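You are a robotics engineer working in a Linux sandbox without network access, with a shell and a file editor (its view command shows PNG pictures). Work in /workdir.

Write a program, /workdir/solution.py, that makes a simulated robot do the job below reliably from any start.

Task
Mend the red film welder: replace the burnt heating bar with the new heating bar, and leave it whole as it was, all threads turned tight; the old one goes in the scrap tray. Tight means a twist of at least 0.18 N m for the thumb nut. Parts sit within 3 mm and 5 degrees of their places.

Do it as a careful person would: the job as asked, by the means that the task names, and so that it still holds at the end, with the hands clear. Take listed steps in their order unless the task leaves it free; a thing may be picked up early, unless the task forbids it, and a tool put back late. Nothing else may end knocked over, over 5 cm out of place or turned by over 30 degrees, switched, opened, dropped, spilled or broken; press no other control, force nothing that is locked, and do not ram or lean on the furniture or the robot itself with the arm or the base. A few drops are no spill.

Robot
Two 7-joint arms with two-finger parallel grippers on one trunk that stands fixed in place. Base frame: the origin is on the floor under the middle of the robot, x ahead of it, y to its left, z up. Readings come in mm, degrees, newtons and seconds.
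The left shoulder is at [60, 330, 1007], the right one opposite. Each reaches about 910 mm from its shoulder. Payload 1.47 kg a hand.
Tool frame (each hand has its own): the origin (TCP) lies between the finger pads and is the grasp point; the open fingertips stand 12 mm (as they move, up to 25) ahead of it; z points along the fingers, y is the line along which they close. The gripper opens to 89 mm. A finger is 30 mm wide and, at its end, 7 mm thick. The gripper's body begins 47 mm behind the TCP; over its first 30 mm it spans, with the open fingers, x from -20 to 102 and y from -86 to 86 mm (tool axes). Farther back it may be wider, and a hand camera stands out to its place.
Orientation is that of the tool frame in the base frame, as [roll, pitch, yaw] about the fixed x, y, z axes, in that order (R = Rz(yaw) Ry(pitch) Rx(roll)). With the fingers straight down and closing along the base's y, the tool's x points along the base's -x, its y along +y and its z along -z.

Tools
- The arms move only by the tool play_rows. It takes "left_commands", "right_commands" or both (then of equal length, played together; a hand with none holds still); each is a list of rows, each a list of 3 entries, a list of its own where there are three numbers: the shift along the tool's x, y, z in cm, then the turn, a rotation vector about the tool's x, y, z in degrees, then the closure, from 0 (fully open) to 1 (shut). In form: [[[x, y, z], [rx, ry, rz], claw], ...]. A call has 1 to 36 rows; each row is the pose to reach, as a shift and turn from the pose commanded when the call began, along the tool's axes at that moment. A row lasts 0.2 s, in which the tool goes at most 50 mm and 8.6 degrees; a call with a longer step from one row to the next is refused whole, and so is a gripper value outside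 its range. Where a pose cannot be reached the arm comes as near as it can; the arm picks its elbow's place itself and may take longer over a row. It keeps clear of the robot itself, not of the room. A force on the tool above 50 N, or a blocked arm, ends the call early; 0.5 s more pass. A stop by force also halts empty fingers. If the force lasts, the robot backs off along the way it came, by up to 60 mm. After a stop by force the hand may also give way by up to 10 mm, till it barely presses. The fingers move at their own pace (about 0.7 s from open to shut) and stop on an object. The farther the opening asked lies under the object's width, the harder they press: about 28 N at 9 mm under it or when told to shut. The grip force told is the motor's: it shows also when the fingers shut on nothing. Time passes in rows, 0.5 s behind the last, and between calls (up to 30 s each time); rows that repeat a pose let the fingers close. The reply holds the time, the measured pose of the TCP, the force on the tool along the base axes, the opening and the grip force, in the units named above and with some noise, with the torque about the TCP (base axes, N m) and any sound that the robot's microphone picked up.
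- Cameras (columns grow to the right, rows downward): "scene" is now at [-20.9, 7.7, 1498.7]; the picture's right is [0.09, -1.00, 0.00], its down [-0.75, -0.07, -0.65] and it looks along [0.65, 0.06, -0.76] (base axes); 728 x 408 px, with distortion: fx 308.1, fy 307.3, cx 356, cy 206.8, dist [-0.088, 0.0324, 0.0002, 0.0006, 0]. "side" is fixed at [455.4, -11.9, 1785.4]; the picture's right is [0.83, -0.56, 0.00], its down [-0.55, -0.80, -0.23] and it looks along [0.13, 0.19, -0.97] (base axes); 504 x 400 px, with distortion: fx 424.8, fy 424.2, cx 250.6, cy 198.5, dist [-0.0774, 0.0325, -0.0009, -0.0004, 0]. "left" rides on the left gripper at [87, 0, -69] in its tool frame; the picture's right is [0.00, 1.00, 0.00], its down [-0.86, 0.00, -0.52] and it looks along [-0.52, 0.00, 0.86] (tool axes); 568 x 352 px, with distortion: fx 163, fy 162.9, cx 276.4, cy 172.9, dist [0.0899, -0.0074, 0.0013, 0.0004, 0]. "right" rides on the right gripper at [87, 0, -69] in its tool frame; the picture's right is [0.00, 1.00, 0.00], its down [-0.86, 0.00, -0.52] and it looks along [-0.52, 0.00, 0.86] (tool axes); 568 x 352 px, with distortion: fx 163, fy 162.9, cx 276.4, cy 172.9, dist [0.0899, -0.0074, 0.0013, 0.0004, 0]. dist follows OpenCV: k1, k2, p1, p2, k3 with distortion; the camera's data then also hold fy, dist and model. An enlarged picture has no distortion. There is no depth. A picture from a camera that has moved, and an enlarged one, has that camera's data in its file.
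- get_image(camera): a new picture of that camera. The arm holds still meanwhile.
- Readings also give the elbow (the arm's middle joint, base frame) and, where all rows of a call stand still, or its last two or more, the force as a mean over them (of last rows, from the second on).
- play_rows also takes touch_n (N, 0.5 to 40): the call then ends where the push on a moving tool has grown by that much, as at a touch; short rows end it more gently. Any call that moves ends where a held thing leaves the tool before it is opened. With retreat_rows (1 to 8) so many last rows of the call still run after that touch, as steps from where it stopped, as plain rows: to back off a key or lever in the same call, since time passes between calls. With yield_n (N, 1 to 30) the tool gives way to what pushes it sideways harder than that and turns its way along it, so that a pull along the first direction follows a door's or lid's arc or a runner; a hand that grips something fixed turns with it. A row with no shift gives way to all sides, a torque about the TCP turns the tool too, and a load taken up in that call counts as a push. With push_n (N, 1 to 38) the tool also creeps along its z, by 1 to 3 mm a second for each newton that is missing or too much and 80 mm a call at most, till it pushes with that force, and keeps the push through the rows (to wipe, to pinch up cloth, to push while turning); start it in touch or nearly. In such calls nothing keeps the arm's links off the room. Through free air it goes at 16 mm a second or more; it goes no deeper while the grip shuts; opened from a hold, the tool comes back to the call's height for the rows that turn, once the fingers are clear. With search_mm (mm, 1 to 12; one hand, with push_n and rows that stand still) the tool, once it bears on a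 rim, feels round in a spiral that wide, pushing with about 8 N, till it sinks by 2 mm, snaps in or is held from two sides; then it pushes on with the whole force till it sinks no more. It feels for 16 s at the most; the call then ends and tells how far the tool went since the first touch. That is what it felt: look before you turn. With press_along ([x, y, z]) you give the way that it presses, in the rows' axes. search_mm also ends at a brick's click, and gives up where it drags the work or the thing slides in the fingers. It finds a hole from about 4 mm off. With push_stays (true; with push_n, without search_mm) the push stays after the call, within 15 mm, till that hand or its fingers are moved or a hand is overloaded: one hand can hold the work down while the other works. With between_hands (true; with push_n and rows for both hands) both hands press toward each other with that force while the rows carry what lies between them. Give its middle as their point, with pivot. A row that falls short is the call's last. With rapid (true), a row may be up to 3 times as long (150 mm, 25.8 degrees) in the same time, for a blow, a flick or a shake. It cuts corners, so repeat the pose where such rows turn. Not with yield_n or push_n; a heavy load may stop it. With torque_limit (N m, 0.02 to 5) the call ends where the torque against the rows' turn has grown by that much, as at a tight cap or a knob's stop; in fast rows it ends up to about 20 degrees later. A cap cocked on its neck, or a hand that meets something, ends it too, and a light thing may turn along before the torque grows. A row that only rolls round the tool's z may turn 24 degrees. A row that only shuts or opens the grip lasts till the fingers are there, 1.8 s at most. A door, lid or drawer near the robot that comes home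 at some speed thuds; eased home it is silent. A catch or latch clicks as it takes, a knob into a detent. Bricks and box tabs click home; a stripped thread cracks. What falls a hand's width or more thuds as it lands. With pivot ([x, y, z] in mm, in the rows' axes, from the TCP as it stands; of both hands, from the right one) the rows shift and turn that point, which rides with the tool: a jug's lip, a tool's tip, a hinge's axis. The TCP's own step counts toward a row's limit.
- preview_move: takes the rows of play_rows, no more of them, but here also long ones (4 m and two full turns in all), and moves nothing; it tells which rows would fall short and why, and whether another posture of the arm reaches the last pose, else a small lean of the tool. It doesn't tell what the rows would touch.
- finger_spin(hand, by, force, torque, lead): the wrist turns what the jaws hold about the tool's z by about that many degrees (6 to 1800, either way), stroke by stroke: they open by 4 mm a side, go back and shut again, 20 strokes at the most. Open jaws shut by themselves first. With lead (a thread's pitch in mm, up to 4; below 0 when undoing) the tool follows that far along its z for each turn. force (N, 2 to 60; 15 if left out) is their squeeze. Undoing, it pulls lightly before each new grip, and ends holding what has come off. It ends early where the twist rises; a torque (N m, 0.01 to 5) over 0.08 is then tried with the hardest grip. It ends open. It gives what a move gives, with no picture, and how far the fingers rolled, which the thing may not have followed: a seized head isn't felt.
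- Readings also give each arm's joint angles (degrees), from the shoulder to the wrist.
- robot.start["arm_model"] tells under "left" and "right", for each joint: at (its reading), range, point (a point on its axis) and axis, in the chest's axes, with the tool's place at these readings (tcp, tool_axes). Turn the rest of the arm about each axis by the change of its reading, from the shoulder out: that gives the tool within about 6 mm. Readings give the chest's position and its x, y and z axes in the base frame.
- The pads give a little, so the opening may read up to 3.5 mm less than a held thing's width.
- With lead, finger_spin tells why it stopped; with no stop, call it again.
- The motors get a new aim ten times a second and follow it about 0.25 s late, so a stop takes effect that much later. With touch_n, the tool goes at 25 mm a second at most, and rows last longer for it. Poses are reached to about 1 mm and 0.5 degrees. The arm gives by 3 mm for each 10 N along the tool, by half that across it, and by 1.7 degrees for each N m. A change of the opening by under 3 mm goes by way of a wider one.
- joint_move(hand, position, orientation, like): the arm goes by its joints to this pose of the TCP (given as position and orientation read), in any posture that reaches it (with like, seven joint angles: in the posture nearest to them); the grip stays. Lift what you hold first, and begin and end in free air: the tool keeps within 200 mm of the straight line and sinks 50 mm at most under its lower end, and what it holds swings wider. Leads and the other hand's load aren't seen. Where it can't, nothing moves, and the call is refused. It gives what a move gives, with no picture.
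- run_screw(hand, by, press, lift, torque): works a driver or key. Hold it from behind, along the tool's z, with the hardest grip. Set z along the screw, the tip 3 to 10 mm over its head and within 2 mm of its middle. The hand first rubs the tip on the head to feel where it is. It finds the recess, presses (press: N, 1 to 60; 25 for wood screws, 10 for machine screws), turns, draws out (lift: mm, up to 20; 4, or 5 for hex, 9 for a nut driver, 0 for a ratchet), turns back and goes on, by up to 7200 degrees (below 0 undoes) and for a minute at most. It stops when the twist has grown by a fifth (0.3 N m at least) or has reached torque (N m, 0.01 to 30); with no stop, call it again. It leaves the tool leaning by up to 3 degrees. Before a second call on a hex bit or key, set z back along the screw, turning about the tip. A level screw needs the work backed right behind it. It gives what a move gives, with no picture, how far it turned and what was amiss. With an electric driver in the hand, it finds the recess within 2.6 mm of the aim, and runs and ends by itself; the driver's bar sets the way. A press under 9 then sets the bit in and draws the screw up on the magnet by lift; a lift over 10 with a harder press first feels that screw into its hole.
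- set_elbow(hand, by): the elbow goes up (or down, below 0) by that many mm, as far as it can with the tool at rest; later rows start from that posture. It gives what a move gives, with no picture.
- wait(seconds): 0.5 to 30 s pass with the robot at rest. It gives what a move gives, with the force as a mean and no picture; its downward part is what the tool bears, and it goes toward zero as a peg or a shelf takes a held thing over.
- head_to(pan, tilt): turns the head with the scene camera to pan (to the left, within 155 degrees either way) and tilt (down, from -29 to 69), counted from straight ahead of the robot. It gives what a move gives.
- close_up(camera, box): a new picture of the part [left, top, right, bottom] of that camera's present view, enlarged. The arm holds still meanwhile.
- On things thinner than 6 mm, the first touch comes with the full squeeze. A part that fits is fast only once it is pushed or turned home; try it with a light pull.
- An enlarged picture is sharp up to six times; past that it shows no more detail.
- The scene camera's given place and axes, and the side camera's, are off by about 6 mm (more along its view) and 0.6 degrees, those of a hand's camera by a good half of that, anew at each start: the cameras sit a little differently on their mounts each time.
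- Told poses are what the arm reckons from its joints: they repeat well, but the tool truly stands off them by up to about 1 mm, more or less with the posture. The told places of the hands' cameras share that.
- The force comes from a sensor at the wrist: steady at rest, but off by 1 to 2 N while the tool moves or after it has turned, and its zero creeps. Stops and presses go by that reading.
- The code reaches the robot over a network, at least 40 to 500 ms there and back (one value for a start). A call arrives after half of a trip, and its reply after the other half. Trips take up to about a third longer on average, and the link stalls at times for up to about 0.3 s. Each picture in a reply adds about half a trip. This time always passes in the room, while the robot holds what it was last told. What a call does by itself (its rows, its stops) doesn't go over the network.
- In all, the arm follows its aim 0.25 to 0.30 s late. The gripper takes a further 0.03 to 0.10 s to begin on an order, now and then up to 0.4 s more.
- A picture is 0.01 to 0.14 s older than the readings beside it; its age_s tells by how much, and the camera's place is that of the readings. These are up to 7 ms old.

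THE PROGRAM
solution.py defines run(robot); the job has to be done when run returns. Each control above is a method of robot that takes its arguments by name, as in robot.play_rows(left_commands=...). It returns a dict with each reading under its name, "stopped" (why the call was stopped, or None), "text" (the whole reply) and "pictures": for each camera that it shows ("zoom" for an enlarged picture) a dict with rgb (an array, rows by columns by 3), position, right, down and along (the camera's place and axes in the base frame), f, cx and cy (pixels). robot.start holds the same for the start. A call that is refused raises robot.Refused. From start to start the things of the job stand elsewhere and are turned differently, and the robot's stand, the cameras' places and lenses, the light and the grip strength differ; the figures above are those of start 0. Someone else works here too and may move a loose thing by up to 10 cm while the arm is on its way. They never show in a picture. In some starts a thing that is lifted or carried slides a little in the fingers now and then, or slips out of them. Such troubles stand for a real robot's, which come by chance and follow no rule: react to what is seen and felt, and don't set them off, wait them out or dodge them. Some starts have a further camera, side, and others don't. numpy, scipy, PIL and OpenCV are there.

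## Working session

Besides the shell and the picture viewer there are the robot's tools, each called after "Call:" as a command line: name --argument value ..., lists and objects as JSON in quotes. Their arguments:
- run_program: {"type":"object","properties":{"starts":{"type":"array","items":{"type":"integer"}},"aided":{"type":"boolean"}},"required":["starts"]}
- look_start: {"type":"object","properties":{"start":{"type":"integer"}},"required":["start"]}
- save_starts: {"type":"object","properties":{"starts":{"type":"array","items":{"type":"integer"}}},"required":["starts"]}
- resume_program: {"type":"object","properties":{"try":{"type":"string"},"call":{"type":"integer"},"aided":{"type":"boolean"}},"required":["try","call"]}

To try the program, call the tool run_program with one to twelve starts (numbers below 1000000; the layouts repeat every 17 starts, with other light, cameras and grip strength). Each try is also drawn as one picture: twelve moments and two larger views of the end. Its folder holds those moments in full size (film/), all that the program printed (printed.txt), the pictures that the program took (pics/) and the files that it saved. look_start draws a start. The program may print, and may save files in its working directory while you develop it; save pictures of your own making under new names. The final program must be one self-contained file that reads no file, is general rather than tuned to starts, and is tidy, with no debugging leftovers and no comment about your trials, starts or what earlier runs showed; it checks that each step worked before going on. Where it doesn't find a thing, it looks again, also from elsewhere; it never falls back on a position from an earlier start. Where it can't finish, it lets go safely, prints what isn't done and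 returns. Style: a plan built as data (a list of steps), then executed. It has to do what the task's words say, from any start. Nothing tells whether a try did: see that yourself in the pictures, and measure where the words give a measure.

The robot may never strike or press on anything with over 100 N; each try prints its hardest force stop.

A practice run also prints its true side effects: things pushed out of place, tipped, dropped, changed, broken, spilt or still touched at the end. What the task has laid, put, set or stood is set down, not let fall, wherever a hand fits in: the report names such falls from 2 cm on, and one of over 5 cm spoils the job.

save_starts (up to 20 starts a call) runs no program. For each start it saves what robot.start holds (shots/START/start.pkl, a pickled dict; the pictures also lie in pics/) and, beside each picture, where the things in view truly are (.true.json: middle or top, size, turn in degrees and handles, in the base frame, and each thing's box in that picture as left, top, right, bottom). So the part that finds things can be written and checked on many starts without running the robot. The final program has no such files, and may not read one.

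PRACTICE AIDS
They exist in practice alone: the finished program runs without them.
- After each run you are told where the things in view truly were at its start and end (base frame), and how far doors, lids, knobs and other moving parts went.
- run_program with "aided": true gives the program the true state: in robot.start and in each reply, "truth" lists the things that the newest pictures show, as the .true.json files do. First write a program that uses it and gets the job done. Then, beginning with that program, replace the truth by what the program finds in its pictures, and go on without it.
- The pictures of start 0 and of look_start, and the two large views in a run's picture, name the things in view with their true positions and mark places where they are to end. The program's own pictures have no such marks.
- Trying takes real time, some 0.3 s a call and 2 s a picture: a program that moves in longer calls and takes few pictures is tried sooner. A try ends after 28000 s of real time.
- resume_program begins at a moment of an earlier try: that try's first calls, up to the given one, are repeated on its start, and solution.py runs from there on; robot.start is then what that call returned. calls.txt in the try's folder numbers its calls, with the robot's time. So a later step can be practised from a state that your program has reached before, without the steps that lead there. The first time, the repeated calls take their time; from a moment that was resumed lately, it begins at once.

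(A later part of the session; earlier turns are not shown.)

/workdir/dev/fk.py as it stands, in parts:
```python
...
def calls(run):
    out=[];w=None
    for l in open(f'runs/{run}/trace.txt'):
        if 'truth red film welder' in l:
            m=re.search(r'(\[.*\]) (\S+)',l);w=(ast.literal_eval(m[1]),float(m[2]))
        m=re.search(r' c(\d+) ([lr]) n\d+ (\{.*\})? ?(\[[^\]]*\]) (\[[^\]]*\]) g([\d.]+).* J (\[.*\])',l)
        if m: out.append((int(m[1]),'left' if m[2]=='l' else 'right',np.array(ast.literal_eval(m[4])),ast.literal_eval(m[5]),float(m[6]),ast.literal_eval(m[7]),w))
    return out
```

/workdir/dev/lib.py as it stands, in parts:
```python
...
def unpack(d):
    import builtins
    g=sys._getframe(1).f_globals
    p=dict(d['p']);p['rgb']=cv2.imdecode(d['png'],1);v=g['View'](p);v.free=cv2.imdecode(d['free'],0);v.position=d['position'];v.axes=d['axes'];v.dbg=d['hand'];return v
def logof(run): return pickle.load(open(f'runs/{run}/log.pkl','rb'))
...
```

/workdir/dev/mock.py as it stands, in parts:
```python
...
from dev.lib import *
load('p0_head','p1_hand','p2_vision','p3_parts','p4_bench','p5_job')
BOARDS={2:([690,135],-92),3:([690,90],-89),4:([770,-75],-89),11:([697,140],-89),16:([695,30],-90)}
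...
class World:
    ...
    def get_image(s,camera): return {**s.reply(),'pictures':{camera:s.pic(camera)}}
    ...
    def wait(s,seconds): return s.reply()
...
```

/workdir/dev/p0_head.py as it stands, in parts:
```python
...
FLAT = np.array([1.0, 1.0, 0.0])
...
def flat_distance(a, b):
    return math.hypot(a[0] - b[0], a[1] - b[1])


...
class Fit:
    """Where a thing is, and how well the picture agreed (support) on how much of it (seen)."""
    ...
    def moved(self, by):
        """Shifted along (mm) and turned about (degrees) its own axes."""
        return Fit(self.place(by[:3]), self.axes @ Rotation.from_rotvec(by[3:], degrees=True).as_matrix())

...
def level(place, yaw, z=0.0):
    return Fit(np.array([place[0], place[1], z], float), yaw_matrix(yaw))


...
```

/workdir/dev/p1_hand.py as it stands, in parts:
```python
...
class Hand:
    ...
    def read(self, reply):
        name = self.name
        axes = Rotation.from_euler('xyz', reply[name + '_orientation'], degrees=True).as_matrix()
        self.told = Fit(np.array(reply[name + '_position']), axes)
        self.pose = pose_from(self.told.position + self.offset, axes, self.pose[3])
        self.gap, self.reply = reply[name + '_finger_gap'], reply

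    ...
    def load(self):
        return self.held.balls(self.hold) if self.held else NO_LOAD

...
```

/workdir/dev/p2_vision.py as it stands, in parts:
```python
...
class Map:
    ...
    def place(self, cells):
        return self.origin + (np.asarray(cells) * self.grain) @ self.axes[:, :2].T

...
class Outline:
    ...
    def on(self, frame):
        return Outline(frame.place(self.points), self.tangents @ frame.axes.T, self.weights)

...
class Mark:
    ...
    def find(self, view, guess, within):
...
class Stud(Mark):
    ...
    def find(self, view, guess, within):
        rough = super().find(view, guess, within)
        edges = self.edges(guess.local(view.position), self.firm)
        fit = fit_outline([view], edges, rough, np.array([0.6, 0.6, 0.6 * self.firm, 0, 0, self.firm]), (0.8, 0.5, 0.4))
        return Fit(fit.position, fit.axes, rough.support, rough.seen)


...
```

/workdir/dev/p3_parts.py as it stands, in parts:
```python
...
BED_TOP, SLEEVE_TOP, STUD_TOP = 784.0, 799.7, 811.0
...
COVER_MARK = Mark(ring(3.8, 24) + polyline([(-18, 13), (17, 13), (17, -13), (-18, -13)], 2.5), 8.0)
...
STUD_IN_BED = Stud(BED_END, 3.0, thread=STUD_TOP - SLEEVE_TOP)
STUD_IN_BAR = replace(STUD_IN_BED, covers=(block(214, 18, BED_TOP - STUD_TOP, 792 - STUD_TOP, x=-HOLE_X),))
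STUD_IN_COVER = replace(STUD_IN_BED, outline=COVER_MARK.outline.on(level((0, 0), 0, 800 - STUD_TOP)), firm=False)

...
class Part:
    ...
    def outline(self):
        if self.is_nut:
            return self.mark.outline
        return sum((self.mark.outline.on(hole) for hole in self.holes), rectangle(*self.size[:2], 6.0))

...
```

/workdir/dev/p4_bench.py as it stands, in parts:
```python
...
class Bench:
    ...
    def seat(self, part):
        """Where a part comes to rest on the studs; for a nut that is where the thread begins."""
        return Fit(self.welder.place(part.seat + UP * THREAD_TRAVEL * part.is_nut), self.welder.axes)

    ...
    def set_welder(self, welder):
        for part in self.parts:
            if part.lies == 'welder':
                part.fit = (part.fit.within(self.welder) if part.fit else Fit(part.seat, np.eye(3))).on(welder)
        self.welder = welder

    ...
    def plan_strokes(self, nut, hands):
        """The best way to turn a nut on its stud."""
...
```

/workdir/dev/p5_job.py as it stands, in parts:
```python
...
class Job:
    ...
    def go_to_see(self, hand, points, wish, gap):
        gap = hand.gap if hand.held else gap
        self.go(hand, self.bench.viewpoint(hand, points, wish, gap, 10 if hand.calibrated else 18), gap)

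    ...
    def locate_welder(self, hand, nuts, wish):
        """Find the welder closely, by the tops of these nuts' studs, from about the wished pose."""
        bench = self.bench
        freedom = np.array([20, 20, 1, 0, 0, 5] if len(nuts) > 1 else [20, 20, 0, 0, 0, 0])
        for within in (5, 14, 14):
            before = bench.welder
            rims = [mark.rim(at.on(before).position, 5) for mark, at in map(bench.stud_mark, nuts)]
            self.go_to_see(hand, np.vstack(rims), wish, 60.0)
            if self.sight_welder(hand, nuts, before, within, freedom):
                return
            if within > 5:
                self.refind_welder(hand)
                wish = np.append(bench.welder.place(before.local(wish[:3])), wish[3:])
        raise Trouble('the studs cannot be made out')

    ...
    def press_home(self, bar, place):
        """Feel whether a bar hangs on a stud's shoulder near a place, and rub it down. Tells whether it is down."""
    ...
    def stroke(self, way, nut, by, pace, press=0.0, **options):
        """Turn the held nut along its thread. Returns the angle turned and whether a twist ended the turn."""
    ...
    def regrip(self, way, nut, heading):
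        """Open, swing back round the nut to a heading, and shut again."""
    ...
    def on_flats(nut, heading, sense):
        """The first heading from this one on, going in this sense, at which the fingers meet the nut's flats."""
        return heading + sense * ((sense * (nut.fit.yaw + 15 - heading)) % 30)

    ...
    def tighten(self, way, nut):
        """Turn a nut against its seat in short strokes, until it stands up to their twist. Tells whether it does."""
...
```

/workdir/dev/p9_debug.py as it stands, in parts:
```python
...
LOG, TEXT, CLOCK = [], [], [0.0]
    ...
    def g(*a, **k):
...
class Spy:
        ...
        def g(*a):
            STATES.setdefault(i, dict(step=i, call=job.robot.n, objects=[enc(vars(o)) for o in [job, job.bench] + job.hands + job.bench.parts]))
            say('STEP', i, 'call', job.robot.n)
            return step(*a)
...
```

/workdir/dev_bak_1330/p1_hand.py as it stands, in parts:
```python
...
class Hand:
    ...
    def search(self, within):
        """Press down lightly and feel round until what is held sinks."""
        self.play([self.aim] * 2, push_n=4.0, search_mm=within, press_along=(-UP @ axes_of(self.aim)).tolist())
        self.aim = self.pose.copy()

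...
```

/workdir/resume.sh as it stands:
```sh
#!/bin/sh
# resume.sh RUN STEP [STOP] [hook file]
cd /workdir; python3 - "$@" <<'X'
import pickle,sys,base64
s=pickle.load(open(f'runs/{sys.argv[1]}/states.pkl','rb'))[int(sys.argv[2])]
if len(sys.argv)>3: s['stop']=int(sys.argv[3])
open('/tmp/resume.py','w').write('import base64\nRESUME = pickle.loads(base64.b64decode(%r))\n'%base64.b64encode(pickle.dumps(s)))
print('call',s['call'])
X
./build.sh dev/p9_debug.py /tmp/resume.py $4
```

View /workdir/v/a.png

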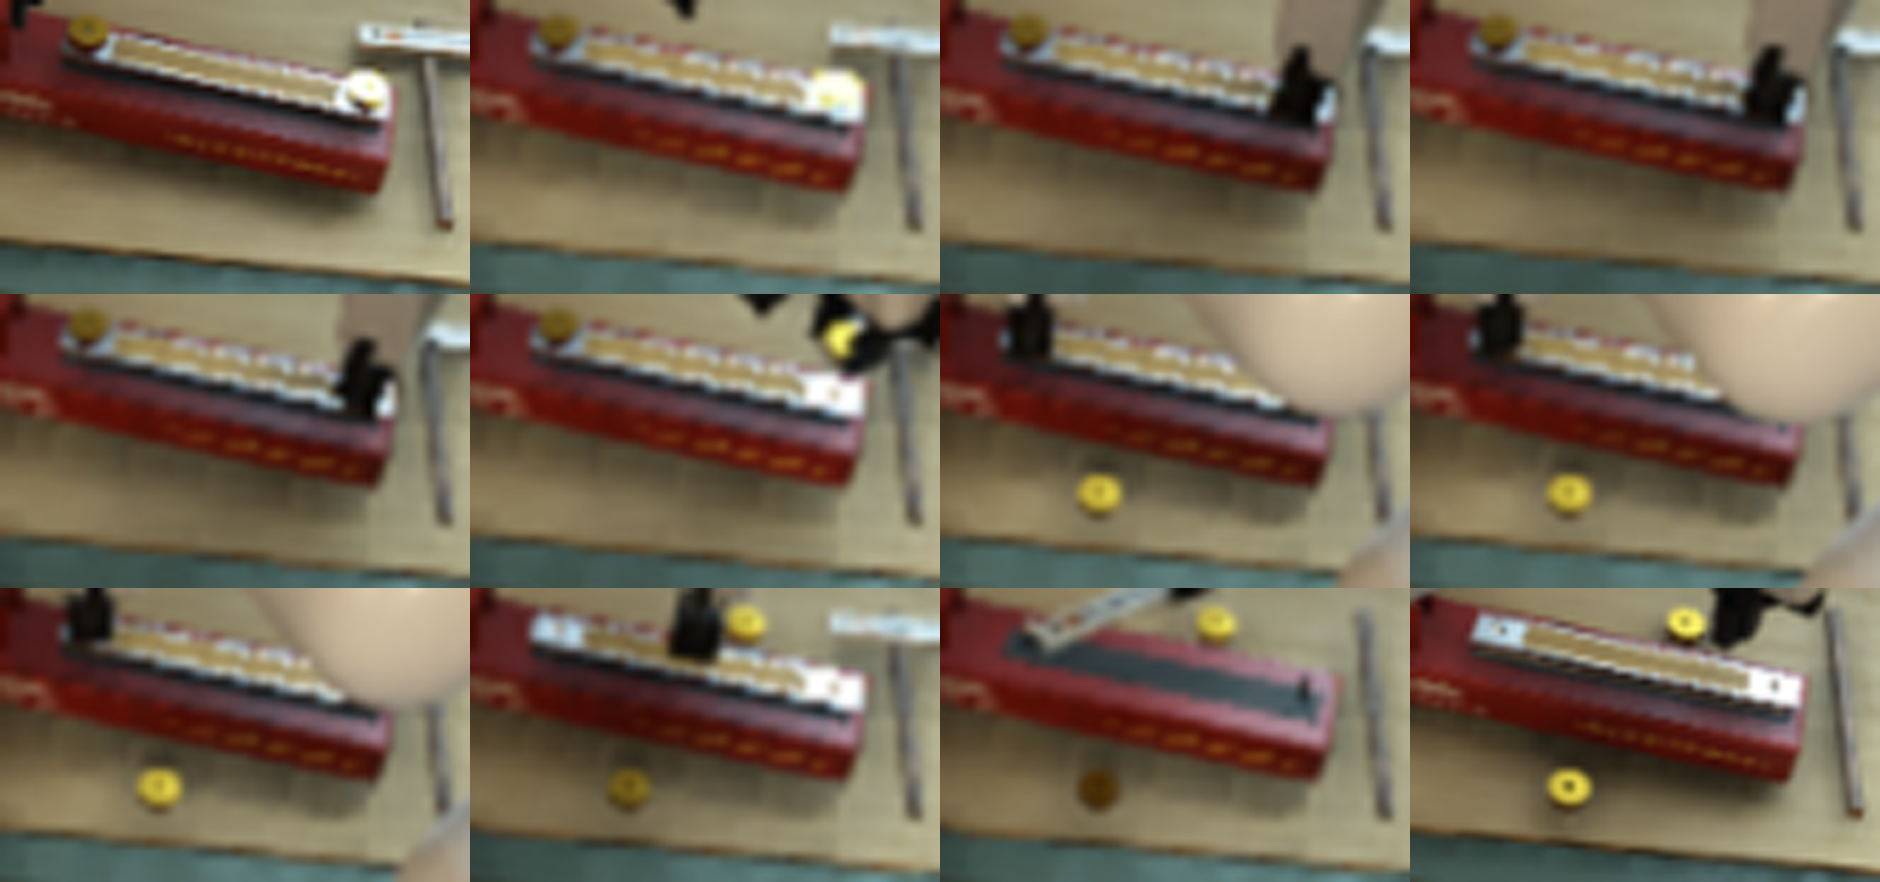

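```bash
cd /workdir && cat > /tmp/h7.py <<'E'
def HOOK(job):
    b = job.bench
    def show():
        job.robot.get_image(camera='scene'); job.robot.get_image(camera='left')
        print([(t['centre'], t['yaw'], t['tilt']) for t in job.robot.last if t['name'] == 'bar cover'])
    show(); job.robot.wait(seconds=20); show()
    for along in (-60, 60):
        print(job.press_home(b.cover, b.seat(b.cover).place([along, 0, 0]))); show()
E
./resume.sh 031_start86 8 8 /tmp/h7.py
```

```text
call 215
2728 solution.py
```

Call:
resume_program --try "031_start86" --call 215 --aided true

```text
start 86: the program ran to its end; ended at 486 s after 17 calls; force stops 0; side effects: none; picture: runs/033_start86/film.png
truly, at the start (base frame, mm): red film welder middle [623.0, -5.0, 785.0], turned -97.0 degrees; new heating bar middle [714.0, -244.0, 754.0], turned -88.0 degrees; bar cover middle [619.0, -35.0, 796.0], turned -97.0 degrees; thumb nut middle [631.0, 59.0, 807.0], turned -97.0 degrees; thumb nut middle [607.0, -129.0, 807.0], turned -97.0 degrees; burnt heating bar middle [619.0, -35.0, 788.0], turned -97.0 degrees; scrap tray top [559.0, 296.0, 744.0], turned -88.0 degrees; film welder arm middle [646.0, 181.0, 962.0], turned to 112.0 degrees (shut 0.0, open 112.0); scrap tray middle [559.0, 296.0, 752.0], turned -88.0 degrees; welder repair board middle [673.0, 40.0, 740.0], turned -88.0 degrees
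truly, at the end (base frame, mm): red film welder middle [623.0, -5.0, 785.0], turned -97.0 degrees; new heating bar middle [619.0, -34.0, 788.0], turned -97.0 degrees; bar cover middle [619.0, -36.0, 796.0], turned -97.0 degrees; thumb nut middle [703.0, -75.0, 747.0], turned -28.0 degrees; thumb nut middle [539.0, -2.0, 747.0], turned -177.0 degrees; burnt heating bar middle [557.0, 297.0, 748.0], turned -88.0 degrees; scrap tray top [559.0, 296.0, 744.0], turned -88.0 degrees; welder repair board middle [673.0, 40.0, 740.0], turned -88.0 degrees; film welder arm middle [646.0, 181.0, 962.0], turned to 112.0 degrees (shut 0.0, open 112.0); scrap tray middle [559.0, 296.0, 752.0], turned -88.0 degrees; film welder leaflet middle [1014.0, 79.0, 863.0], turned -83.0 degrees
truly, parts that move: film welder arm turns from 0 (shut) to 112 (open) degrees: 112 at the start, 112 to 112 on the way, 112 at the end
[([620.0, -36.0, 800.0], -97.0, 2)]
[([620.0, -36.0, 800.0], -97.0, 2)]
True
[([620.0, -36.0, 800.0], -97.0, 2)]
True
[([619.0, -36.0, 796.0], -97.0, 0)]
The welder is mended.
t=485
```

```bash
cd /workdir && ./py <<'E'
import re,glob
for f in sorted(glob.glob('runs/031_*/trace.txt')):
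    L=open(f).read().split('\n')
    if '86' in f or '89' in f: continue
    sup=sorted(float(m[1]) for l in L if ' find [' in l for m in [re.search(r'-> Fit.* s([\d.]+)/',l)] if m)
    sp=[re.search(r's([\d.]+)/',l)[1] for l in L if 'search_pose' in l]
    tray=[re.search(r'-> Fit.* s([\d.]+)/',l)[1] for l in L if 'find_tray' in l]
    bang=[re.sub(r'\s+',' ',l)[:70] for l in L if ' ! ' in l]
    nS=sum('search_mm' in l for l in L);nT=sum('> nut_turned' in l for l in L)
    rf=sum('> refind' in l for l in L);sw=sum('sight_welder  -> False' in l for l in L)
    print(f[5:16],'low',sup[:5],'pose',sp,'tray',tray,'searches',nS,'turned',nT,'refind',rf,'swF',sw,bang)
E
```

```text
031_start87 low [0.64, 0.66, 0.69, 0.7, 0.74] pose ['0.96', '0.95'] tray ['0.87', '0.77', '0.66'] searches 0 turned 7 refind 1 swF 0 []
031_start88 low [0.66, 0.67, 0.68, 0.7, 0.72] pose ['0.94', '0.97'] tray ['0.86', '0.82', '0.75'] searches 2 turned 8 refind 1 swF 0 []
031_start90 low [0.63, 0.69, 0.72, 0.74, 0.76] pose ['0.94', '0.95'] tray ['0.81', '0.75', '0.67'] searches 0 turned 8 refind 1 swF 0 []
031_start91 low [0.16, 0.67, 0.68, 0.72, 0.74] pose ['0.91', '0.97', '0.95'] tray ['0.87', '0.82', '0.72'] searches 1 turned 8 refind 2 swF 0 []
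031_start92 low [0.65, 0.68, 0.71, 0.84, 0.85] pose ['0.96', '0.94'] tray ['0.91', '0.82', '0.72'] searches 0 turned 9 refind 1 swF 0 []
031_start93 low [0.69, 0.72, 0.73, 0.74, 0.75] pose ['0.92', '0.92'] tray ['0.85', '0.88', '0.82'] searches 1 turned 8 refind 1 swF 0 []
031_start94 low [0.65, 0.68, 0.69, 0.72, 0.76] pose ['0.95', '0.95'] tray ['0.70', '0.84', '0.79'] searches 0 turned 8 refind 1 swF 0 []
031_start95 low [0.69, 0.71, 0.71, 0.72, 0.77] pose ['0.96', '0.92'] tray ['0.83', '0.83', '0.75'] searches 0 turned 7 refind 1 swF 0 []
031_start96 low [0.66, 0.68, 0.78, 0.8, 0.82] pose ['0.94', '0.94'] tray ['0.85', '0.88', '0.83'] searches 0 turned 9 refind 1 swF 0 []
031_start97 low [0.06, 0.6, 0.66, 0.7, 0.74] pose ['0.76', '0.93', '0.93', '0.96'] tray ['0.84', '0.83', '0.74'] searches 1 turned 16 refind 4 swF 0 [' 355.0 ! set_down the bar cover slipped out of the fingers', ' 355.0 ! lay_aside the bar cover slipped out of the fingers', ' 479.1 ! fit_on_studs the new heating bar has to be taken hold of anew']
```

```bash
cd /workdir && ./py <<'E'
import re,glob,collections,numpy as np
D=collections.defaultdict(list)
for f in sorted(glob.glob('runs/0(28|29|30|31)'.replace('(28|29|30|31)','[23][8901]')+'_*/trace.txt')):
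    if f[5:8] in('020','021'): continue
    step=None;ctx=''
    for l in open(f):
        m=re.search(r'STEP (\d+)',l)
        if m: step=int(m[1])
        m=re.search(r'> (sight_welder|measure_lying|nut_turned|calibrate)',l)
        if m: ctx=m[1]
        m=re.search(r' find \[\., \., Fit\(\[\s*(\S+)\s+(\S+)\s+([\d.]+)\s*\].*, (\d+)\] -> Fit\(\[\s*(\S+)\s+(\S+)\s+([\d.]+)\s*\].* s([\d.]+)/([\d.]+)',l)
        if m:
            d=np.hypot(float(m[1])-float(m[5]),float(m[2])-float(m[6]))
            if d<5 and float(m[8])>0.3: D[step,ctx,round(float(m[3])/3)*3].append((float(m[8]),f[5:16]))
for k in sorted(D):
    v=sorted(D[k]);s=np.array([x[0] for x in v])
    if len(v)>8: print(k,len(v),np.percentile(s,[5,25,50]).round(2),[(a,b[4:].replace('start','')) for a,b in v[:5] if a<0.63])
E
```

```text
(1, 'sight_welder', 813) 315 [0.87 0.92 0.95] []
(2, 'sight_welder', 813) 58 [0.91 0.93 0.94] []
(3, 'sight_welder', 813) 66 [0.9  0.92 0.93] []
(4, 'measure_lying', 747) 25 [0.86 0.9  0.92] []
(4, 'sight_welder', 810) 120 [0.65 0.69 0.82] [(0.62, '86')]
(5, 'measure_lying', 747) 18 [0.75 0.85 0.9 ] []
(5, 'measure_lying', 753) 83 [0.77 0.84 0.93] []
(5, 'sight_welder', 810) 93 [0.67 0.7  0.83] [(0.62, '43')]
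(6, 'measure_lying', 747) 54 [0.75 0.9  0.93] []
(6, 'measure_lying', 756) 37 [0.92 0.98 0.99] []
(6, 'measure_lying', 759) 179 [0.87 0.98 0.99] []
(6, 'sight_welder', 810) 76 [0.8  0.84 0.88] []
(7, 'measure_lying', 747) 72 [0.84 0.9  0.94] []
(7, 'measure_lying', 759) 14 [0.89 0.91 0.94] []
(7, 'sight_welder', 810) 66 [0.75 0.8  0.83] []
(8, 'measure_lying', 753) 37 [0.92 0.97 0.98] []
(8, 'nut_turned', 813) 90 [0.96 0.98 0.99] []
(8, 'sight_welder', 810) 40 [0.58 0.67 0.71] [(0.58, '79'), (0.58, '79'), (0.58, '79'), (0.62, '50')]
(8, 'sight_welder', 819) 20 [0.96 0.98 0.98] []
(9, 'measure_lying', 753) 38 [0.92 0.96 0.98] []
(9, 'nut_turned', 813) 81 [0.93 0.96 0.97] []
(9, 'sight_welder', 810) 66 [0.44 0.48 0.58] [(0.43, '86'), (0.44, '86'), (0.44, '86'), (0.44, '86'), (0.46, '86')]
(9, 'sight_welder', 816) 31 [0.39 0.7  0.76] [(0.35, '86'), (0.39, '86'), (0.39, '86')]
(9, 'sight_welder', 819) 19 [0.94 0.97 0.98] []
```

```bash
cd /workdir && grep -n "^class Mark" -A92 dev/p2_vision.py
```

```text
381:class Mark:
382-    """A small round feature with the edges near it, by which a thing is located closely."""
383-    outline: Outline
384-    radius: float
385-    turns: tuple = (0,)
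386-
387-    def edges(self, eye):
388-        """The edges that show from the eye."""
389-        return self.outline
390-
391-    def find(self, view, guess, within):
392-        grain, eye = max(0.3, within / 50, 0.8 / view.scale_at(guess.position)), guess.local(view.position)
393-        edges = self.edges(eye)
394-        flat = edges.flattened(eye)
395-        chart = Map(view, guess.position, within + flat.radius + 2, grain, guess.axes)
396-        fits = [fit_outline([view], edges, place.moved([0, 0, 0, 0, 0, turn]), np.array([4, 4, 3, 0, 0, 10]))
397-                for place in match_outline(chart, flat, (0,), within, 1.3, 0.03, 4, 2) + [guess] for turn in self.turns]
398-        return max(fits, key=lambda fit: fit.support * min(fit.seen, 0.7))
399-
400-    def rim(self, place, more=0.0):
401-        return np.array([place + (self.radius + more) * unit(angle) for angle in range(0, 360, 60)])
402-
403-
404-@dataclass
405-class Stud(Mark):
406-    """The top of a bare stud. The outline is that of the ground it stands in, which may be firm or loose."""
407-    thread: float = 0.0
408-    firm: bool = True
409-    covers: tuple = ()
410-
411-    def edges(self, eye, ground=True):
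412-        toward, slope = unit(bearing(eye)), math.hypot(*eye[:2]) / eye[2]
413-        aside, rim = np.cross(UP, toward), ring(self.radius, 24)
414-        sides = np.array([side * self.radius * aside - UP * depth for side in (-1, 1)
415-                          for depth in np.linspace(2, self.thread, min(8, int(self.thread * slope)))]).reshape(-1, 3)
416-        edges = (ring(self.radius - 1, 20)
417-                 + rim.on(level((0, 0), 0, -1.2)).only(rim.points @ toward < 0.1 + 3 * (slope < 0.5))
418-                 + ring(self.radius, 24, 2.0).on(level((0, 0), 0, -self.thread)).only(rim.points @ toward > 0)
419-                 + Outline(sides, np.tile(UP, (len(sides), 1)), np.ones(len(sides))))
420-        if not ground:
421-            return edges
422-        points = self.outline.points
423-        rays = points + np.linspace(0.005, 0.3, 60)[:, None, None] * (eye - points)
424-        stud = (np.linalg.norm(rays[..., :2], axis=-1) < self.radius + 0.5) & (rays[..., 2] < 0)
425-        hidden = np.any([stud] + [box.distance(rays) < 0.8 for box in self.covers], axis=(0, 1))
426-        return edges + self.outline.only(~hidden)
427-
428-    def find(self, view, guess, within):
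429-        rough = super().find(view, guess, within)
430-        edges = self.edges(guess.local(view.position), self.firm)
431-        fit = fit_outline([view], edges, rough, np.array([0.6, 0.6, 0.6 * self.firm, 0, 0, self.firm]), (0.8, 0.5, 0.4))
432-        return Fit(fit.position, fit.axes, rough.support, rough.seen)
433-
434-
435-def ray_miss(view, point, sighted, fix=None):
436-    """How far (mm, right and down in the picture) a point lies beside the line of sight to another."""
437-    return (view.project(point, fix) - view.project(sighted)) / view.scale_at(sighted)
438-
439-
440-def fit_sightings(sightings, guess, freedom):
441-    """Move a frame so that its points lie where they were seen; sightings are (point, view, place found)."""
442-    def misses(by):
443-        return np.concatenate([ray_miss(view, guess.moved(by).place(point), place) for point, view, place in sightings])
444-
445-    scale = np.maximum(freedom, 1e-3)
446-    best = optimize.least_squares(lambda x: np.append(misses(x * scale) / 0.2, x), np.zeros(6)).x * scale
447-    return guess.moved(best), np.abs(misses(best)).max()
448-
449-
450-def solve_camera(sightings, guess):
451-    """A camera's correction and a thing's frame that agree with the sightings, and how far each then misses."""
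452-    scale = np.array([3, 3, 3, 0.4, 0.4, 0.4, 30, 30, 0.7, 10])
453-
454-    def misses(x):
455-        frame = guess.moved([*x[6:9], 0, 0, x[9]])
456-        return np.array([ray_miss(view, frame.place(point), place, x[:6]) for point, view, place in sightings])
457-
458-    x = optimize.least_squares(lambda x: np.append(misses(x * scale) / 0.15, x), np.zeros(10)).x
459-    x = optimize.least_squares(lambda x: np.append(np.arcsinh(misses(x * scale) / 0.15), x), x).x * scale
460-    return x[:6], guess.moved([*x[6:8], 0, 0, 0, x[9]]), np.linalg.norm(misses(x), axis=1)
461-
462-
463-def tints(rgb):
464-    """How much redder than green, and greener than blue, colours are; alike in light and shade."""
465-    tones = np.log(np.maximum(rgb, 0) + 8.0)
466-    return tones[..., 0] - tones[..., 1], tones[..., 1] - tones[..., 2]
467-
468-
469-def ramp(values, low, high):
470-    return np.clip((values - low) / (high - low), 0, 1)
471-
472-
473-def redness(rgb):
```

```bash
cd /workdir && export OMP_NUM_THREADS=1 && awk '/STEP 8/{on=1} on' runs/030_start79/trace.txt | grep " find \[\|! \|truth red\|locate_welder \[" | sed 's/  */ /g; s/ t0.0 s0.00\/0.00//' | cut -c1-160 | head -16; ./py <<'E'
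# how well do false places score for the stud in the cover? search beside the true stud
from dev.lib import *
load('p0_head','p2_vision','p1_hand','p3_parts','p4_bench','p5_job')
import re
out=[]
for run in ['031_start87','031_start88','031_start90','031_start93','031_start94','031_start96','030_start79','028_start50']:
    T=open(f'runs/{run}/trace.txt').read().split('STEP 8')[1];L=logof(run)
    for m in list(re.finditer(r'#(\d+) find \[\., \., Fit\(\[\s*\S+\s+\S+\s+811\.',T))[:2]:
        e=L[int(m[1])];v=unpack(e[2][1]);g=Fit(e[3][1],e[3][2]);g=level(g.position,g.yaw,811);r=[]
        for by in ([9,0],[-9,0],[0,9],[0,-9],[-14,0]):
            f=STUD_IN_COVER.find(v,g.moved([*by,0,0,0,0]),4)
            if flat_distance(f.position,g.position)>3.5: r.append(round(f.support,2))
        print(run,round(e[3][3],2) if len(e[3])>3 else '',max(r))
E
```

```text
 706.4 #66 find [., ., Fit([627.06 453.53 754. ] y31.8), 12] -> Fit([626.29 452.36 754.28] y61.7 t0.0 s0.95/1.00) 
 714.9 > locate_welder [left, [thumb nut at the hinge], [737.14 216.24 855.8 -78.2 0. 0. ]]
 721.7 #67 find [., ., Fit([737.14 216.24 811. ] y86.8), 5] -> Fit([735.92 219.67 805.25] y87.3 t0.0 s0.71/1.00) 
 747.7 truth red film welder [733.0, 152.0, 785.0] -92.0 0
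 751.6 truth red film welder [732.0, 152.0, 785.0] -92.0 0
 751.6 > locate_welder [left, [thumb nut at the hinge], [737.52 216.22 855.49 -78.2 0. 0. ]]
 752.9 #68 find [., ., Fit([737.47 216.23 811. ] y86.8), 5] -> Fit([732.88 217.78 810.47] y88.0 t0.0 s0.58/1.00) 
 754.4 #69 find [., ., Fit([737.47 216.23 811. ] y86.8), 14] -> Fit([732.91 217.71 810.5 ] y88.0 t0.0 s0.58/1.00) 
 757.3 #71 find [., ., Fit([737.47 216.23 811. ] y86.8), 25] -> Fit([732.78 217.67 810.44] y88.1 t0.0 s0.66/1.00) 
 757.3 #72 find [., ., Fit([726.85 26.53 811. ] y-93.2), 25] -> Fit([726.6 27.43 811.87] y-92.0 t0.0 s0.65/1.00) 
 761.1 #73 find [., ., Fit([733. 217.13 811. ] y88.0), 14] -> Fit([732.66 217.74 810.66] y88.1 t0.0 s0.58/1.00) 
 764.0 #75 find [., ., Fit([733. 217.13 811. ] y88.0), 25] -> Fit([732.86 217.43 811.07] y88.1 t0.0 s0.65/1.00) 
 764.0 #76 find [., ., Fit([726.5 27.24 811. ] y-92.0), 25] -> Fit([726.59 27.51 811.62] y-92.0 t0.0 s0.70/1.00) 
 764.0 ! locate_welder the studs cannot be made out
 764.0 ! fit_on_studs the studs cannot be made out
 764.0 > locate_welder [left, [thumb nut at the hinge], [732.97 217.27 855.49 -76.93 0. 0. ]]
031_start87 0.7 0.41
031_start87 0.74 0.37
031_start88 0.67 0.4
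031_start88 0.66 0.36
031_start90 0.76 0.39
031_start90 0.69 0.38
031_start93 0.73 0.4
031_start93 0.75 0.42
031_start94 0.65 0.44
031_start94 0.68 0.45
031_start96 0.85 0.41
031_start96 0.78 0.36
030_start79 0.71 0.56
030_start79 0.58 0.41
028_start50 0.62 0.4
028_start50 0.7 0.43
```

```bash
cd /workdir && export OMP_NUM_THREADS=1 && ./py <<'E'
from dev.ed import *
sub(V,'''    """The top of a bare stud. The outline is that of the ground it stands in, which may be firm or loose."""
    thread: float = 0.0
    firm: bool = True
    covers: tuple = ()
''','''    """The top of a bare stud. The outline is that of the ground it stands in, which may be firm or loose.

    Against a ground as bright as itself it shows less; the allowance makes up for that.
    """
    thread: float = 0.0
    firm: bool = True
    covers: tuple = ()
    allowance: float = 0.0
''')
sub(V,"return Fit(fit.position, fit.axes, rough.support, rough.seen)","return Fit(fit.position, fit.axes, rough.support + self.allowance, rough.seen)")
sub(P,"STUD_IN_COVER = replace(STUD_IN_BED, outline=COVER_MARK.outline.on(level((0, 0), 0, 800 - STUD_TOP)), firm=False)",
"STUD_IN_COVER = replace(STUD_IN_BED, outline=COVER_MARK.outline.on(level((0, 0), 0, 800 - STUD_TOP)), firm=False,\n                        allowance=0.07)")
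sub(J,"        for within in (5, 14, 14):\n","        for within, turn in ((5, 0), (14, 25), (14, -25)):\n")
sub(J,"self.go_to_see(hand, np.vstack(rims), wish, 60.0)\n            if self.sight_welder","self.go_to_see(hand, np.vstack(rims), wish + [0, 0, 0, turn, 0, 0], 60.0)\n            if self.sight_welder")
E
grep -n "slipped\|lay_aside\|! \|FOUND\|plan_nudge\|STEP" runs/031_start97/trace.txt | sed 's/  */ /g' | cut -c1-170 | head -30; awk '/STEP 8/{on=1} on' runs/031_start97/trace.txt | grep "nut_turned  ->\|tighten\|torque_limit.: 0.55" | sed 's/  */ /g; s/STOP.*//; s/ J .*//' | cut -c1-170 | head -50
```

```text
1: 0.0 STEP 0 call 2
19: 8.0 STEP 1 call 10
53: 46.3 STEP 2 call 27
54: 46.3 > lay_aside [outer thumb nut]
111: 173.4 STEP 3 call 61
112: 173.4 > lay_aside [thumb nut at the hinge]
206: 329.8 STEP 4 call 119
207: 329.8 > lay_aside [bar cover]
235: 355.0 ! set_down the bar cover slipped out of the fingers
236: 355.0 ! lay_aside the bar cover slipped out of the fingers
240: 359.4 STEP 4 call 133
241: 359.4 > lay_aside [bar cover]
256: 384.0 FOUND bar cover bench [568.8 -33.1 744. ] y-91 t0 true None
257: 384.0 STEP 5 call 142
308: 435.7 STEP 6 call 166
341: 459.3 > lay_aside [new heating bar]
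358: 479.1 ! fit_on_studs the new heating bar has to be taken hold of anew
362: 482.8 STEP 6 call 189
405: 522.7 STEP 7 call 209
449: 565.5 STEP 8 call 230
570: 758.1 STEP 9 call 304
594: 783.1 FOUND outer thumb nut bench [600.7 -57.5 747. ] y147 t0 true None
745: 1007.9 STEP 10 call 406
 718.6 > tighten [[left, 0, -153, 62], thumb nut at the hinge]
 720.2 < nut_turned -> 9.91 
 725.0 c282 l n3 {'torque_limit': 0.55} [676.9, 131.4, 826.2] [179.8, 0.1, 26.6] g26.8/28 F [-0.4, -0.2, -0.1] T [0.03, -0.04, 0.26]
 726.6 < nut_turned -> 8.81 
 731.8 c286 l n3 {'torque_limit': 0.55} [677.2, 131.5, 826.2] [179.8, 0.1, 17.9] g27.2/28 F [-0.1, -0.8, -0.3] T [0.05, -0.05, 0.36]
 733.4 < nut_turned -> 5.39 
 738.9 c290 l n3 {'torque_limit': 0.55} [676.6, 131.4, 826.8] [179.9, 0.0, 12.7] g27.2/28 F [-0.1, -0.7, -0.1] T [0.04, 0.0, 0.43]
 740.5 < nut_turned -> 5.00 
 745.7 c294 l n3 {'torque_limit': 0.55} [676.8, 131.6, 826.1] [179.9, 0.0, 7.6] g27.6/28 F [0.2, -0.3, 0.2] T [-0.01, 0.05, 0.3]
 747.3 < nut_turned -> 0.77 
 747.3 < tighten -> True cpu 1.1
 927.4 > tighten [[right, 0, -111, 159], outer thumb nut]
 929.0 < nut_turned -> 0.68 
 934.0 c360 r n3 {'torque_limit': 0.55} [688.3, -56.7, 825.7] [180.0, 0.0, 5.4] g26.8/28 F [0.2, 0.0, 0.5] T [0.0, 0.02, 0.02]
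 935.6 < nut_turned -> 8.87 
 940.4 c364 r n3 {'torque_limit': 0.55} [688.3, -56.7, 825.7] [-180.0, 0.0, -3.3] g26.8/28 F [0.3, 0.6, -0.2] T [-0.05, 0.07, -0.01]
 942.0 < nut_turned -> 8.67 
 942.0 < tighten -> False 
 949.9 > tighten [[right, 0, -111, 159], outer thumb nut]
 951.5 < nut_turned -> 8.98 
 956.3 c372 r n3 {'torque_limit': 0.55} [688.7, -56.7, 825.9] [-179.9, -0.2, 28.0] g26.8/28 F [-0.1, -0.2, 0.9] T [-0.03, -0.03, 0.25]
 957.9 < nut_turned -> 8.10 
 962.7 c376 r n3 {'torque_limit': 0.55} [688.8, -56.7, 825.8] [-179.9, -0.3, 19.8] g27.2/28 F [0.5, -0.3, -0.2] T [-0.03, -0.09, 0.36]
 964.4 < nut_turned -> 6.17 
 969.4 c380 r n3 {'torque_limit': 0.55} [688.9, -56.7, 825.8] [-179.9, -0.2, 13.8] g27.2/28 F [0.8, -0.2, -0.1] T [0.12, 0.05, 0.3]
 971.0 < nut_turned -> 3.96 
 975.8 c384 r n3 {'torque_limit': 0.55} [689.0, -56.8, 825.8] [180.0, -0.2, 9.2] g26.8/28 F [4.4, 1.5, 0.2] T [-0.08, 0.05, 0.16]
 977.4 < nut_turned -> 8.97 
 982.5 c388 r n3 {'torque_limit': 0.55} [688.9, -56.9, 825.7] [-179.9, -0.1, 0.4] g27.2/27 F [-0.2, -0.5, 0.2] T [-0.05, -0.01, 0.17]
 984.1 < nut_turned -> 6.99 
 989.1 c392 r n3 {'torque_limit': 0.55} [687.9, -56.9, 825.8] [-179.9, 0.0, -6.7] g27.2/28 F [-0.1, 1.1, 0.6] T [-0.16, 0.02, 0.2]
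 990.7 < nut_turned -> 7.75 
 995.9 c396 r n3 {'torque_limit': 0.55} [688.0, -56.9, 825.8] [-179.9, 0.0, -14.3] g27.2/28 F [0.4, -0.4, -0.1] T [0.05, 0.13, 0.2]
 997.5 < nut_turned -> 6.73 
 997.5 < tighten -> True cpu 1.6
```

```bash
cd /workdir && awk '$1>940 && $1<1000' runs/031_start97/trace.txt | grep " c[0-9]* \|find" | sed 's/  */ /g; s/ J .*//; s/ t0.0 s0.00\/0.00//' | cut -c1-230; grep -h "heard" runs/0[23]*/trace.txt | sed 's/.*heard/heard/; s/ J \[.*//' | sort | uniq -c
```

```text
 940.4 c364 r n3 {'torque_limit': 0.55} [688.3, -56.7, 825.7] [-180.0, 0.0, -3.3] g26.8/28 F [0.3, 0.6, -0.2] T [-0.05, 0.07, -0.01]
 942.0 c365 r n2 [688.3, -56.8, 825.7] [-180.0, 0.0, -3.3] g43.2/0 F [0.32, 0.06, 0.19] T [0.03, 0.03, -0.01]
 942.0 #74 find [., ., Fit([687.91 -56.06 814.27] y41.4), 3] -> Fit([688.22 -55.77 814.74] y41.8 t0.0 s0.99/1.00) 
 946.7 c367 r n10 [688.1, -57.0, 826.8] [-179.9, 0.1, 146.8] g26.8/28 F [-0.5, 0.13, 0.57] T [0.0, -0.05, -0.02]
 949.9 c368 r n22 {'torque_limit': 0.16} [688.2, -57.0, 826.5] [-179.9, -0.1, 36.0] g26.8/28 F [0.3, -0.2, 0.6] T [0.1, 0.24, -0.11] STOP stopped in row 11 (right hand): the torque grew by the amount asked; t
 951.5 c369 r n2 [688.2, -57.1, 826.4] [-179.9, -0.1, 36.1] g43.2/0 F [0.31, -0.04, -0.33] T [0.0, 0.08, 0.04]
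 951.5 #75 find [., ., Fit([687.91 -56.06 814. ] y-69.0), 3] -> Fit([687.71 -55.83 814.27] y-69.0 t0.0 s0.99/1.00) 
 954.7 c371 r n4 [688.7, -56.7, 825.9] [-179.9, -0.2, 36.2] g26.8/28 F [0.23, -0.29, 0.53] T [0.04, 0.11, 0.04]
 956.3 c372 r n3 {'torque_limit': 0.55} [688.7, -56.7, 825.9] [-179.9, -0.2, 28.0] g26.8/28 F [-0.1, -0.2, 0.9] T [-0.03, -0.03, 0.25]
 957.9 c373 r n2 [688.7, -56.7, 825.8] [-179.9, -0.2, 27.3] g43.2/0 F [0.09, 0.02, 0.25] T [0.02, 0.0, 0.01]
 957.9 #76 find [., ., Fit([687.91 -56.06 814. ] y-78.0), 3] -> Fit([688.16 -55.61 814.57] y-47.1 t0.0 s0.99/1.00) 
 960.7 c375 r n4 [688.7, -56.7, 825.9] [-179.9, -0.2, 28.3] g26.8/28 F [0.25, 0.03, 0.96] T [0.04, 0.08, -0.02]
 962.7 c376 r n3 {'torque_limit': 0.55} [688.8, -56.7, 825.8] [-179.9, -0.3, 19.8] g27.2/28 F [0.5, -0.3, -0.2] T [-0.03, -0.09, 0.36]
 964.4 c377 r n2 [688.8, -56.7, 825.8] [-179.9, -0.2, 19.1] g43.2/0 F [-0.36, -0.23, -0.37] T [0.0, -0.05, 0.0]
 964.4 #77 find [., ., Fit([687.91 -56.06 814. ] y-56.1), 3] -> Fit([688.01 -55.76 814.4 ] y-53.2 t0.0 s0.99/1.00) 
 967.4 c379 r n4 [688.8, -56.7, 825.9] [180.0, -0.3, 22.2] g26.8/28 F [-0.39, 0.05, -0.32] T [-0.15, -0.06, 0.0]
 969.4 c380 r n3 {'torque_limit': 0.55} [688.9, -56.7, 825.8] [-179.9, -0.2, 13.8] g27.2/28 F [0.8, -0.2, -0.1] T [0.12, 0.05, 0.3]
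 971.0 c381 r n2 [688.9, -56.8, 825.8] [-179.9, -0.2, 13.1] g43.2/0 F [0.14, 0.1, -0.11] T [-0.03, 0.01, 0.0]
 971.0 #78 find [., ., Fit([687.91 -56.06 814. ] y-62.2), 3] -> Fit([688.19 -55.78 814.58] y-57.2 t0.0 s0.99/1.00) 
 974.3 c383 r n4 [688.8, -56.7, 825.8] [180.0, -0.2, 18.3] g26.8/28 F [-0.1, 0.1, 0.56] T [-0.17, -0.05, 0.09]
 975.8 c384 r n3 {'torque_limit': 0.55} [689.0, -56.8, 825.8] [180.0, -0.2, 9.2] g26.8/28 F [4.4, 1.5, 0.2] T [-0.08, 0.05, 0.16]
 977.4 c385 r n2 [688.9, -56.9, 825.5] [180.0, -0.2, 9.0] g43.2/0 F [0.61, 0.24, -0.06] T [0.0, 0.0, 0.0]
 977.4 #79 find [., ., Fit([687.91 -56.06 814. ] y-66.2), 3] -> Fit([688.89 -55.39 814.94] y-36.2 t0.0 s0.95/1.00) 
 980.5 c387 r n4 [688.9, -56.8, 825.8] [-179.9, -0.2, 9.1] g26.8/28 F [-0.09, 0.19, 0.33] T [-0.17, 0.01, 0.16]
 982.5 c388 r n3 {'torque_limit': 0.55} [688.9, -56.9, 825.7] [-179.9, -0.1, 0.4] g27.2/27 F [-0.2, -0.5, 0.2] T [-0.05, -0.01, 0.17]
 984.1 c389 r n2 [688.9, -56.9, 825.7] [-179.9, -0.1, 0.2] g43.2/0 F [-0.07, -0.22, -0.17] T [0.08, -0.03, 0.0]
 984.1 #80 find [., ., Fit([687.91 -56.06 814. ] y-45.2), 3] -> Fit([688.29 -55.93 814.69] y-43.2 t0.0 s0.99/1.00) 
 987.5 c391 r n4 [687.9, -56.9, 825.8] [-179.9, -0.1, 2.0] g26.8/28 F [0.39, -0.02, 0.5] T [0.21, 0.0, 0.09]
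 989.1 c392 r n3 {'torque_limit': 0.55} [687.9, -56.9, 825.8] [-179.9, 0.0, -6.7] g27.2/28 F [-0.1, 1.1, 0.6] T [-0.16, 0.02, 0.2]
 990.7 c393 r n2 [687.9, -56.9, 825.8] [-179.9, 0.0, -6.8] g43.2/0 F [0.26, 0.47, 0.06] T [0.01, 0.04, 0.0]
 990.7 #81 find [., ., Fit([687.91 -56.06 814. ] y-52.2), 3] -> Fit([687.87 -55.89 814.1 ] y-50.9 t0.0 s0.99/1.00) 
 993.9 c395 r n4 [687.9, -56.9, 825.9] [-179.9, -0.1, -5.8] g26.8/28 F [-0.05, 0.18, 0.55] T [0.01, 0.05, 0.07]
 995.9 c396 r n3 {'torque_limit': 0.55} [688.0, -56.9, 825.8] [-179.9, 0.0, -14.3] g27.2/28 F [0.4, -0.4, -0.1] T [0.05, 0.13, 0.2]
 997.5 c397 r n2 [688.0, -57.0, 825.8] [-179.9, 0.0, -14.4] g43.2/0 F [0.2, 0.29, 0.11] T [-0.06, 0.05, 0.0]
 997.5 #82 find [., ., Fit([687.91 -56.06 814. ] y-59.9), 3] -> Fit([687.87 -55.96 814.25] y-57.7 t0.0 s0.99/1.00) 
 999.9 c399 r n2 [688.0, -56.9, 825.8] [-179.9, 0.0, -14.4] g43.2/0 F [-0.09, 0.45, 0.08] T [-0.09, -0.01, 0.0]
      2 heard: crash
     38 heard: thud
      1 heard: thud, thud
```

```bash
cd /workdir && cat > dev/t_tight.py <<'E'
import re,glob,sys
for f in sorted(sum((glob.glob(f'runs/{a}_*/trace.txt') for a in sys.argv[1:]),[])):
    seq=None
    for l in open(f):
        if '> tighten' in l: seq=[];who=('I' if 'hinge' in l else 'O')+re.search(r'\[\[\w+, (\d+)',l)[1];tq=None
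        elif seq is not None:
            if "'torque_limit': 0.55" in l: tq=float(re.search(r' T \[.*?, .*?, (.*?)\]',l)[1])
            elif '< nut_turned' in l and tq is not None: seq.append('%.2f/%.0f'%(tq,float(l.split('->')[1].split()[0])))
            elif '< tighten' in l or '! tighten' in l:
                if 'False' not in l: print(f[5:16].replace('start',''),who,' '.join(seq).replace('0.','.'))
                seq=None
E
python3 -m dev.t_tight 028 029 030 031 | column -c 200
```

```text
bash: column: command not found
Exception ignored on flushing sys.stdout:
BrokenPipeError: [Errno 32] Broken pipe
```

```bash
cd /workdir && python3 -m dev.t_tight 028 029 030 031 | paste - - | cut -c1-170
```

```text
029_52 I0 .26/8 .39/6 .40/4 .25/1 .23/0 .27/0	029_52 O0 .31/6 .35/4 .34/1
029_53 I0 .28/8 .36/5 .43/3	029_53 O26 .38/3
029_54 I0 .25/7 .39/5 .38/2	029_54 O20 .35/6 .24/2 .27/1 .26/0 .35/1
029_56 I0 .28/8 .35/6 .28/4 .24/1 .24/0 .29/1	029_56 O0 .26/8 .37/6 .43/4 .29/0
029_60 I0 .25/9 .30/6 .26/4 .30/3 .24/-3 .30/1	029_60 O0 .36/7 .37/5 .34/1
029_61 I0 .24/8 .42/6 .25/2 .27/1	029_61 O32 .33/3
029_62 I0 .26/8 .31/9 .29/0	029_62 O14 .12/8 .38/4 .26/1 .30/3
029_63 I0 .25/8 .40/6 .36/4 .28/1	029_63 O0 .27/10 .38/4 .30/1
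029_64 I0 .27/7 .34/5 .30/2	029_64 O0 .27/8 .34/6 .31/3
031_86 I0 .25/7 .30/6 .40/2	031_87 I0 .21/7 .40/5 .27/1
031_87 O26 .28/4 .31/1	031_88 I0 .27/8 .35/5 .33/1
031_88 O14 .19/7 .33/5 .33/2	031_90 I0 .31/8 .41/5 .38/3
031_90 O0 .30/8 .34/5 .26/2	031_91 I0 .28/7 .43/5 .34/1
031_91 O0 .29/6 .33/5 .32/0	031_92 I0 .32/7 .29/6 .38/2
031_92 O14 .25/7 .19/6 .25/1 .30/1	031_93 I0 .24/7 .34/5 .33/2
031_93 O0 .28/7 .38/5 .34/0	031_94 I0 .24/8 .33/6 .34/1
031_94 O0 .27/7 .38/4 .35/1	031_95 I0 .29/8 .36/5 .31/2
031_95 O32 .34/5 .33/1	031_96 I0 .24/8 .31/5 .36/3 .14/0 .28/1
031_96 O20 .39/6 .28/1	031_97 I0 .26/9 .36/5 .43/5 .30/1
031_97 O0 .25/8 .36/6 .30/4 .16/9 .17/7 .20/8 .20/7	
```

```bash
cd /workdir && sed -n '395,402p' runs/031_start97/calls.txt | cut -c1-120; cat > /tmp/h7.py <<'E'
def HOOK(job):
    b, hand, nut = job.bench, job.hands[1], job.bench.outer_nut
    for h, heading in zip(job.hands, (-90, -14)):
        h.pose[3] = heading; h.read(job.robot.start); h.aim = h.pose.copy(); h.opening = h.gap
    nut.lies, nut.fit = 'welder', level((687.91, -56.06), -57.7, 814)
    b.set_welder(level(b.welder.position + FLAT * (nut.fit.position - b.welder.place(nut.seat)), b.welder.yaw))
    way = b.plan_strokes(nut, [hand]); way.lean = 0
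    job.robot.get_image(camera='right'); print([t for t in job.robot.last if 'nut' in t['name'] or 'cover' in t['name']])
    for _ in range(3):
        if job.tighten(way, nut) and len(TEXT) > 150: break
    job.regrip(way, nut, job.on_flats(nut, hand.aim[3], 1))
    for _ in range(8):
        job.stroke(way, nut, 4, 2.0)
E
./resume.sh 031_start97 9 10 /tmp/h7.py
```

```text
395 993.9 s play_rows
396 995.9 s play_rows
397 997.5 s play_rows
398 998.0 s close_up
399 999.9 s play_rows
400 1001.5 s play_rows
401 1003.3 s play_rows
402 1003.7 s close_up
call 304
2738 solution.py
```

Call:
resume_program --try "031_start97" --call 399 --aided true

```text
start 97: the program ran to its end; ended at 1144 s after 84 calls; force stops 0; side effects: bar cover is still touched; cover nut is still touched; picture: runs/034_start97/film.png
truly, at the start (base frame, mm): red film welder middle [681.0, 67.0, 785.0], turned -87.0 degrees; new heating bar middle [701.0, -273.0, 754.0], turned -92.0 degrees; bar cover middle [682.0, 37.0, 796.0], turned -87.0 degrees; thumb nut middle [677.0, 132.0, 807.0], turned -87.0 degrees; thumb nut middle [688.0, -57.0, 807.0], turned -87.0 degrees; burnt heating bar middle [682.0, 37.0, 788.0], turned -87.0 degrees; scrap tray top [582.0, 275.0, 744.0], turned -92.0 degrees; film welder arm middle [670.0, 255.0, 962.0], turned to 112.0 degrees (shut 0.0, open 112.0); scrap tray middle [582.0, 275.0, 752.0], turned -92.0 degrees; welder repair board middle [679.0, 12.0, 740.0], turned -92.0 degrees
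truly, at the end (base frame, mm): red film welder middle [681.0, 68.0, 785.0], turned -87.0 degrees; new heating bar middle [683.0, 38.0, 788.0], turned -87.0 degrees; bar cover middle [683.0, 38.0, 796.0], turned -87.0 degrees; thumb nut middle [677.0, 133.0, 807.0], turned -59.0 degrees; thumb nut middle [687.0, -57.0, 807.0], turned -169.0 degrees; burnt heating bar middle [580.0, 279.0, 748.0], turned -93.0 degrees; scrap tray top [582.0, 275.0, 744.0], turned -92.0 degrees; welder repair board middle [680.0, 12.0, 740.0], turned -92.0 degrees; film welder leaflet middle [993.0, -149.0, 863.0], turned -89.0 degrees; film welder arm middle [671.0, 255.0, 962.0], turned to 112.0 degrees (shut 0.0, open 112.0); scrap tray middle [582.0, 275.0, 752.0], turned -92.0 degrees
truly, parts that move: film welder arm turns from 0 (shut) to 112 (open) degrees: 112 at the start, 112 to 112 on the way, 112 at the end
[{'name': 'bar cover', 'centre': [683.0, 38.0, 796.0], 'size': [224.0, 26.0, 8.0], 'yaw': -87.0, 'tilt': 0, 'foot_top_z': [792.0, 800.0]}, {'name': 'thumb nut', 'centre': [677.0, 132.0, 807.0], 'size': [28.0, 28.0, 14.0], 'yaw': -60.0, 'tilt': 0, 'foot_top_z': [800.0, 814.0]}, {'name': 'thumb nut', 'centre': [688.0, -57.0, 807.0], 'size': [28.0, 28.0, 14.0], 'yaw': -88.0, 'tilt': 0, 'foot_top_z': [800.0, 814.0]}]
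The welder is mended.
t=1143
```

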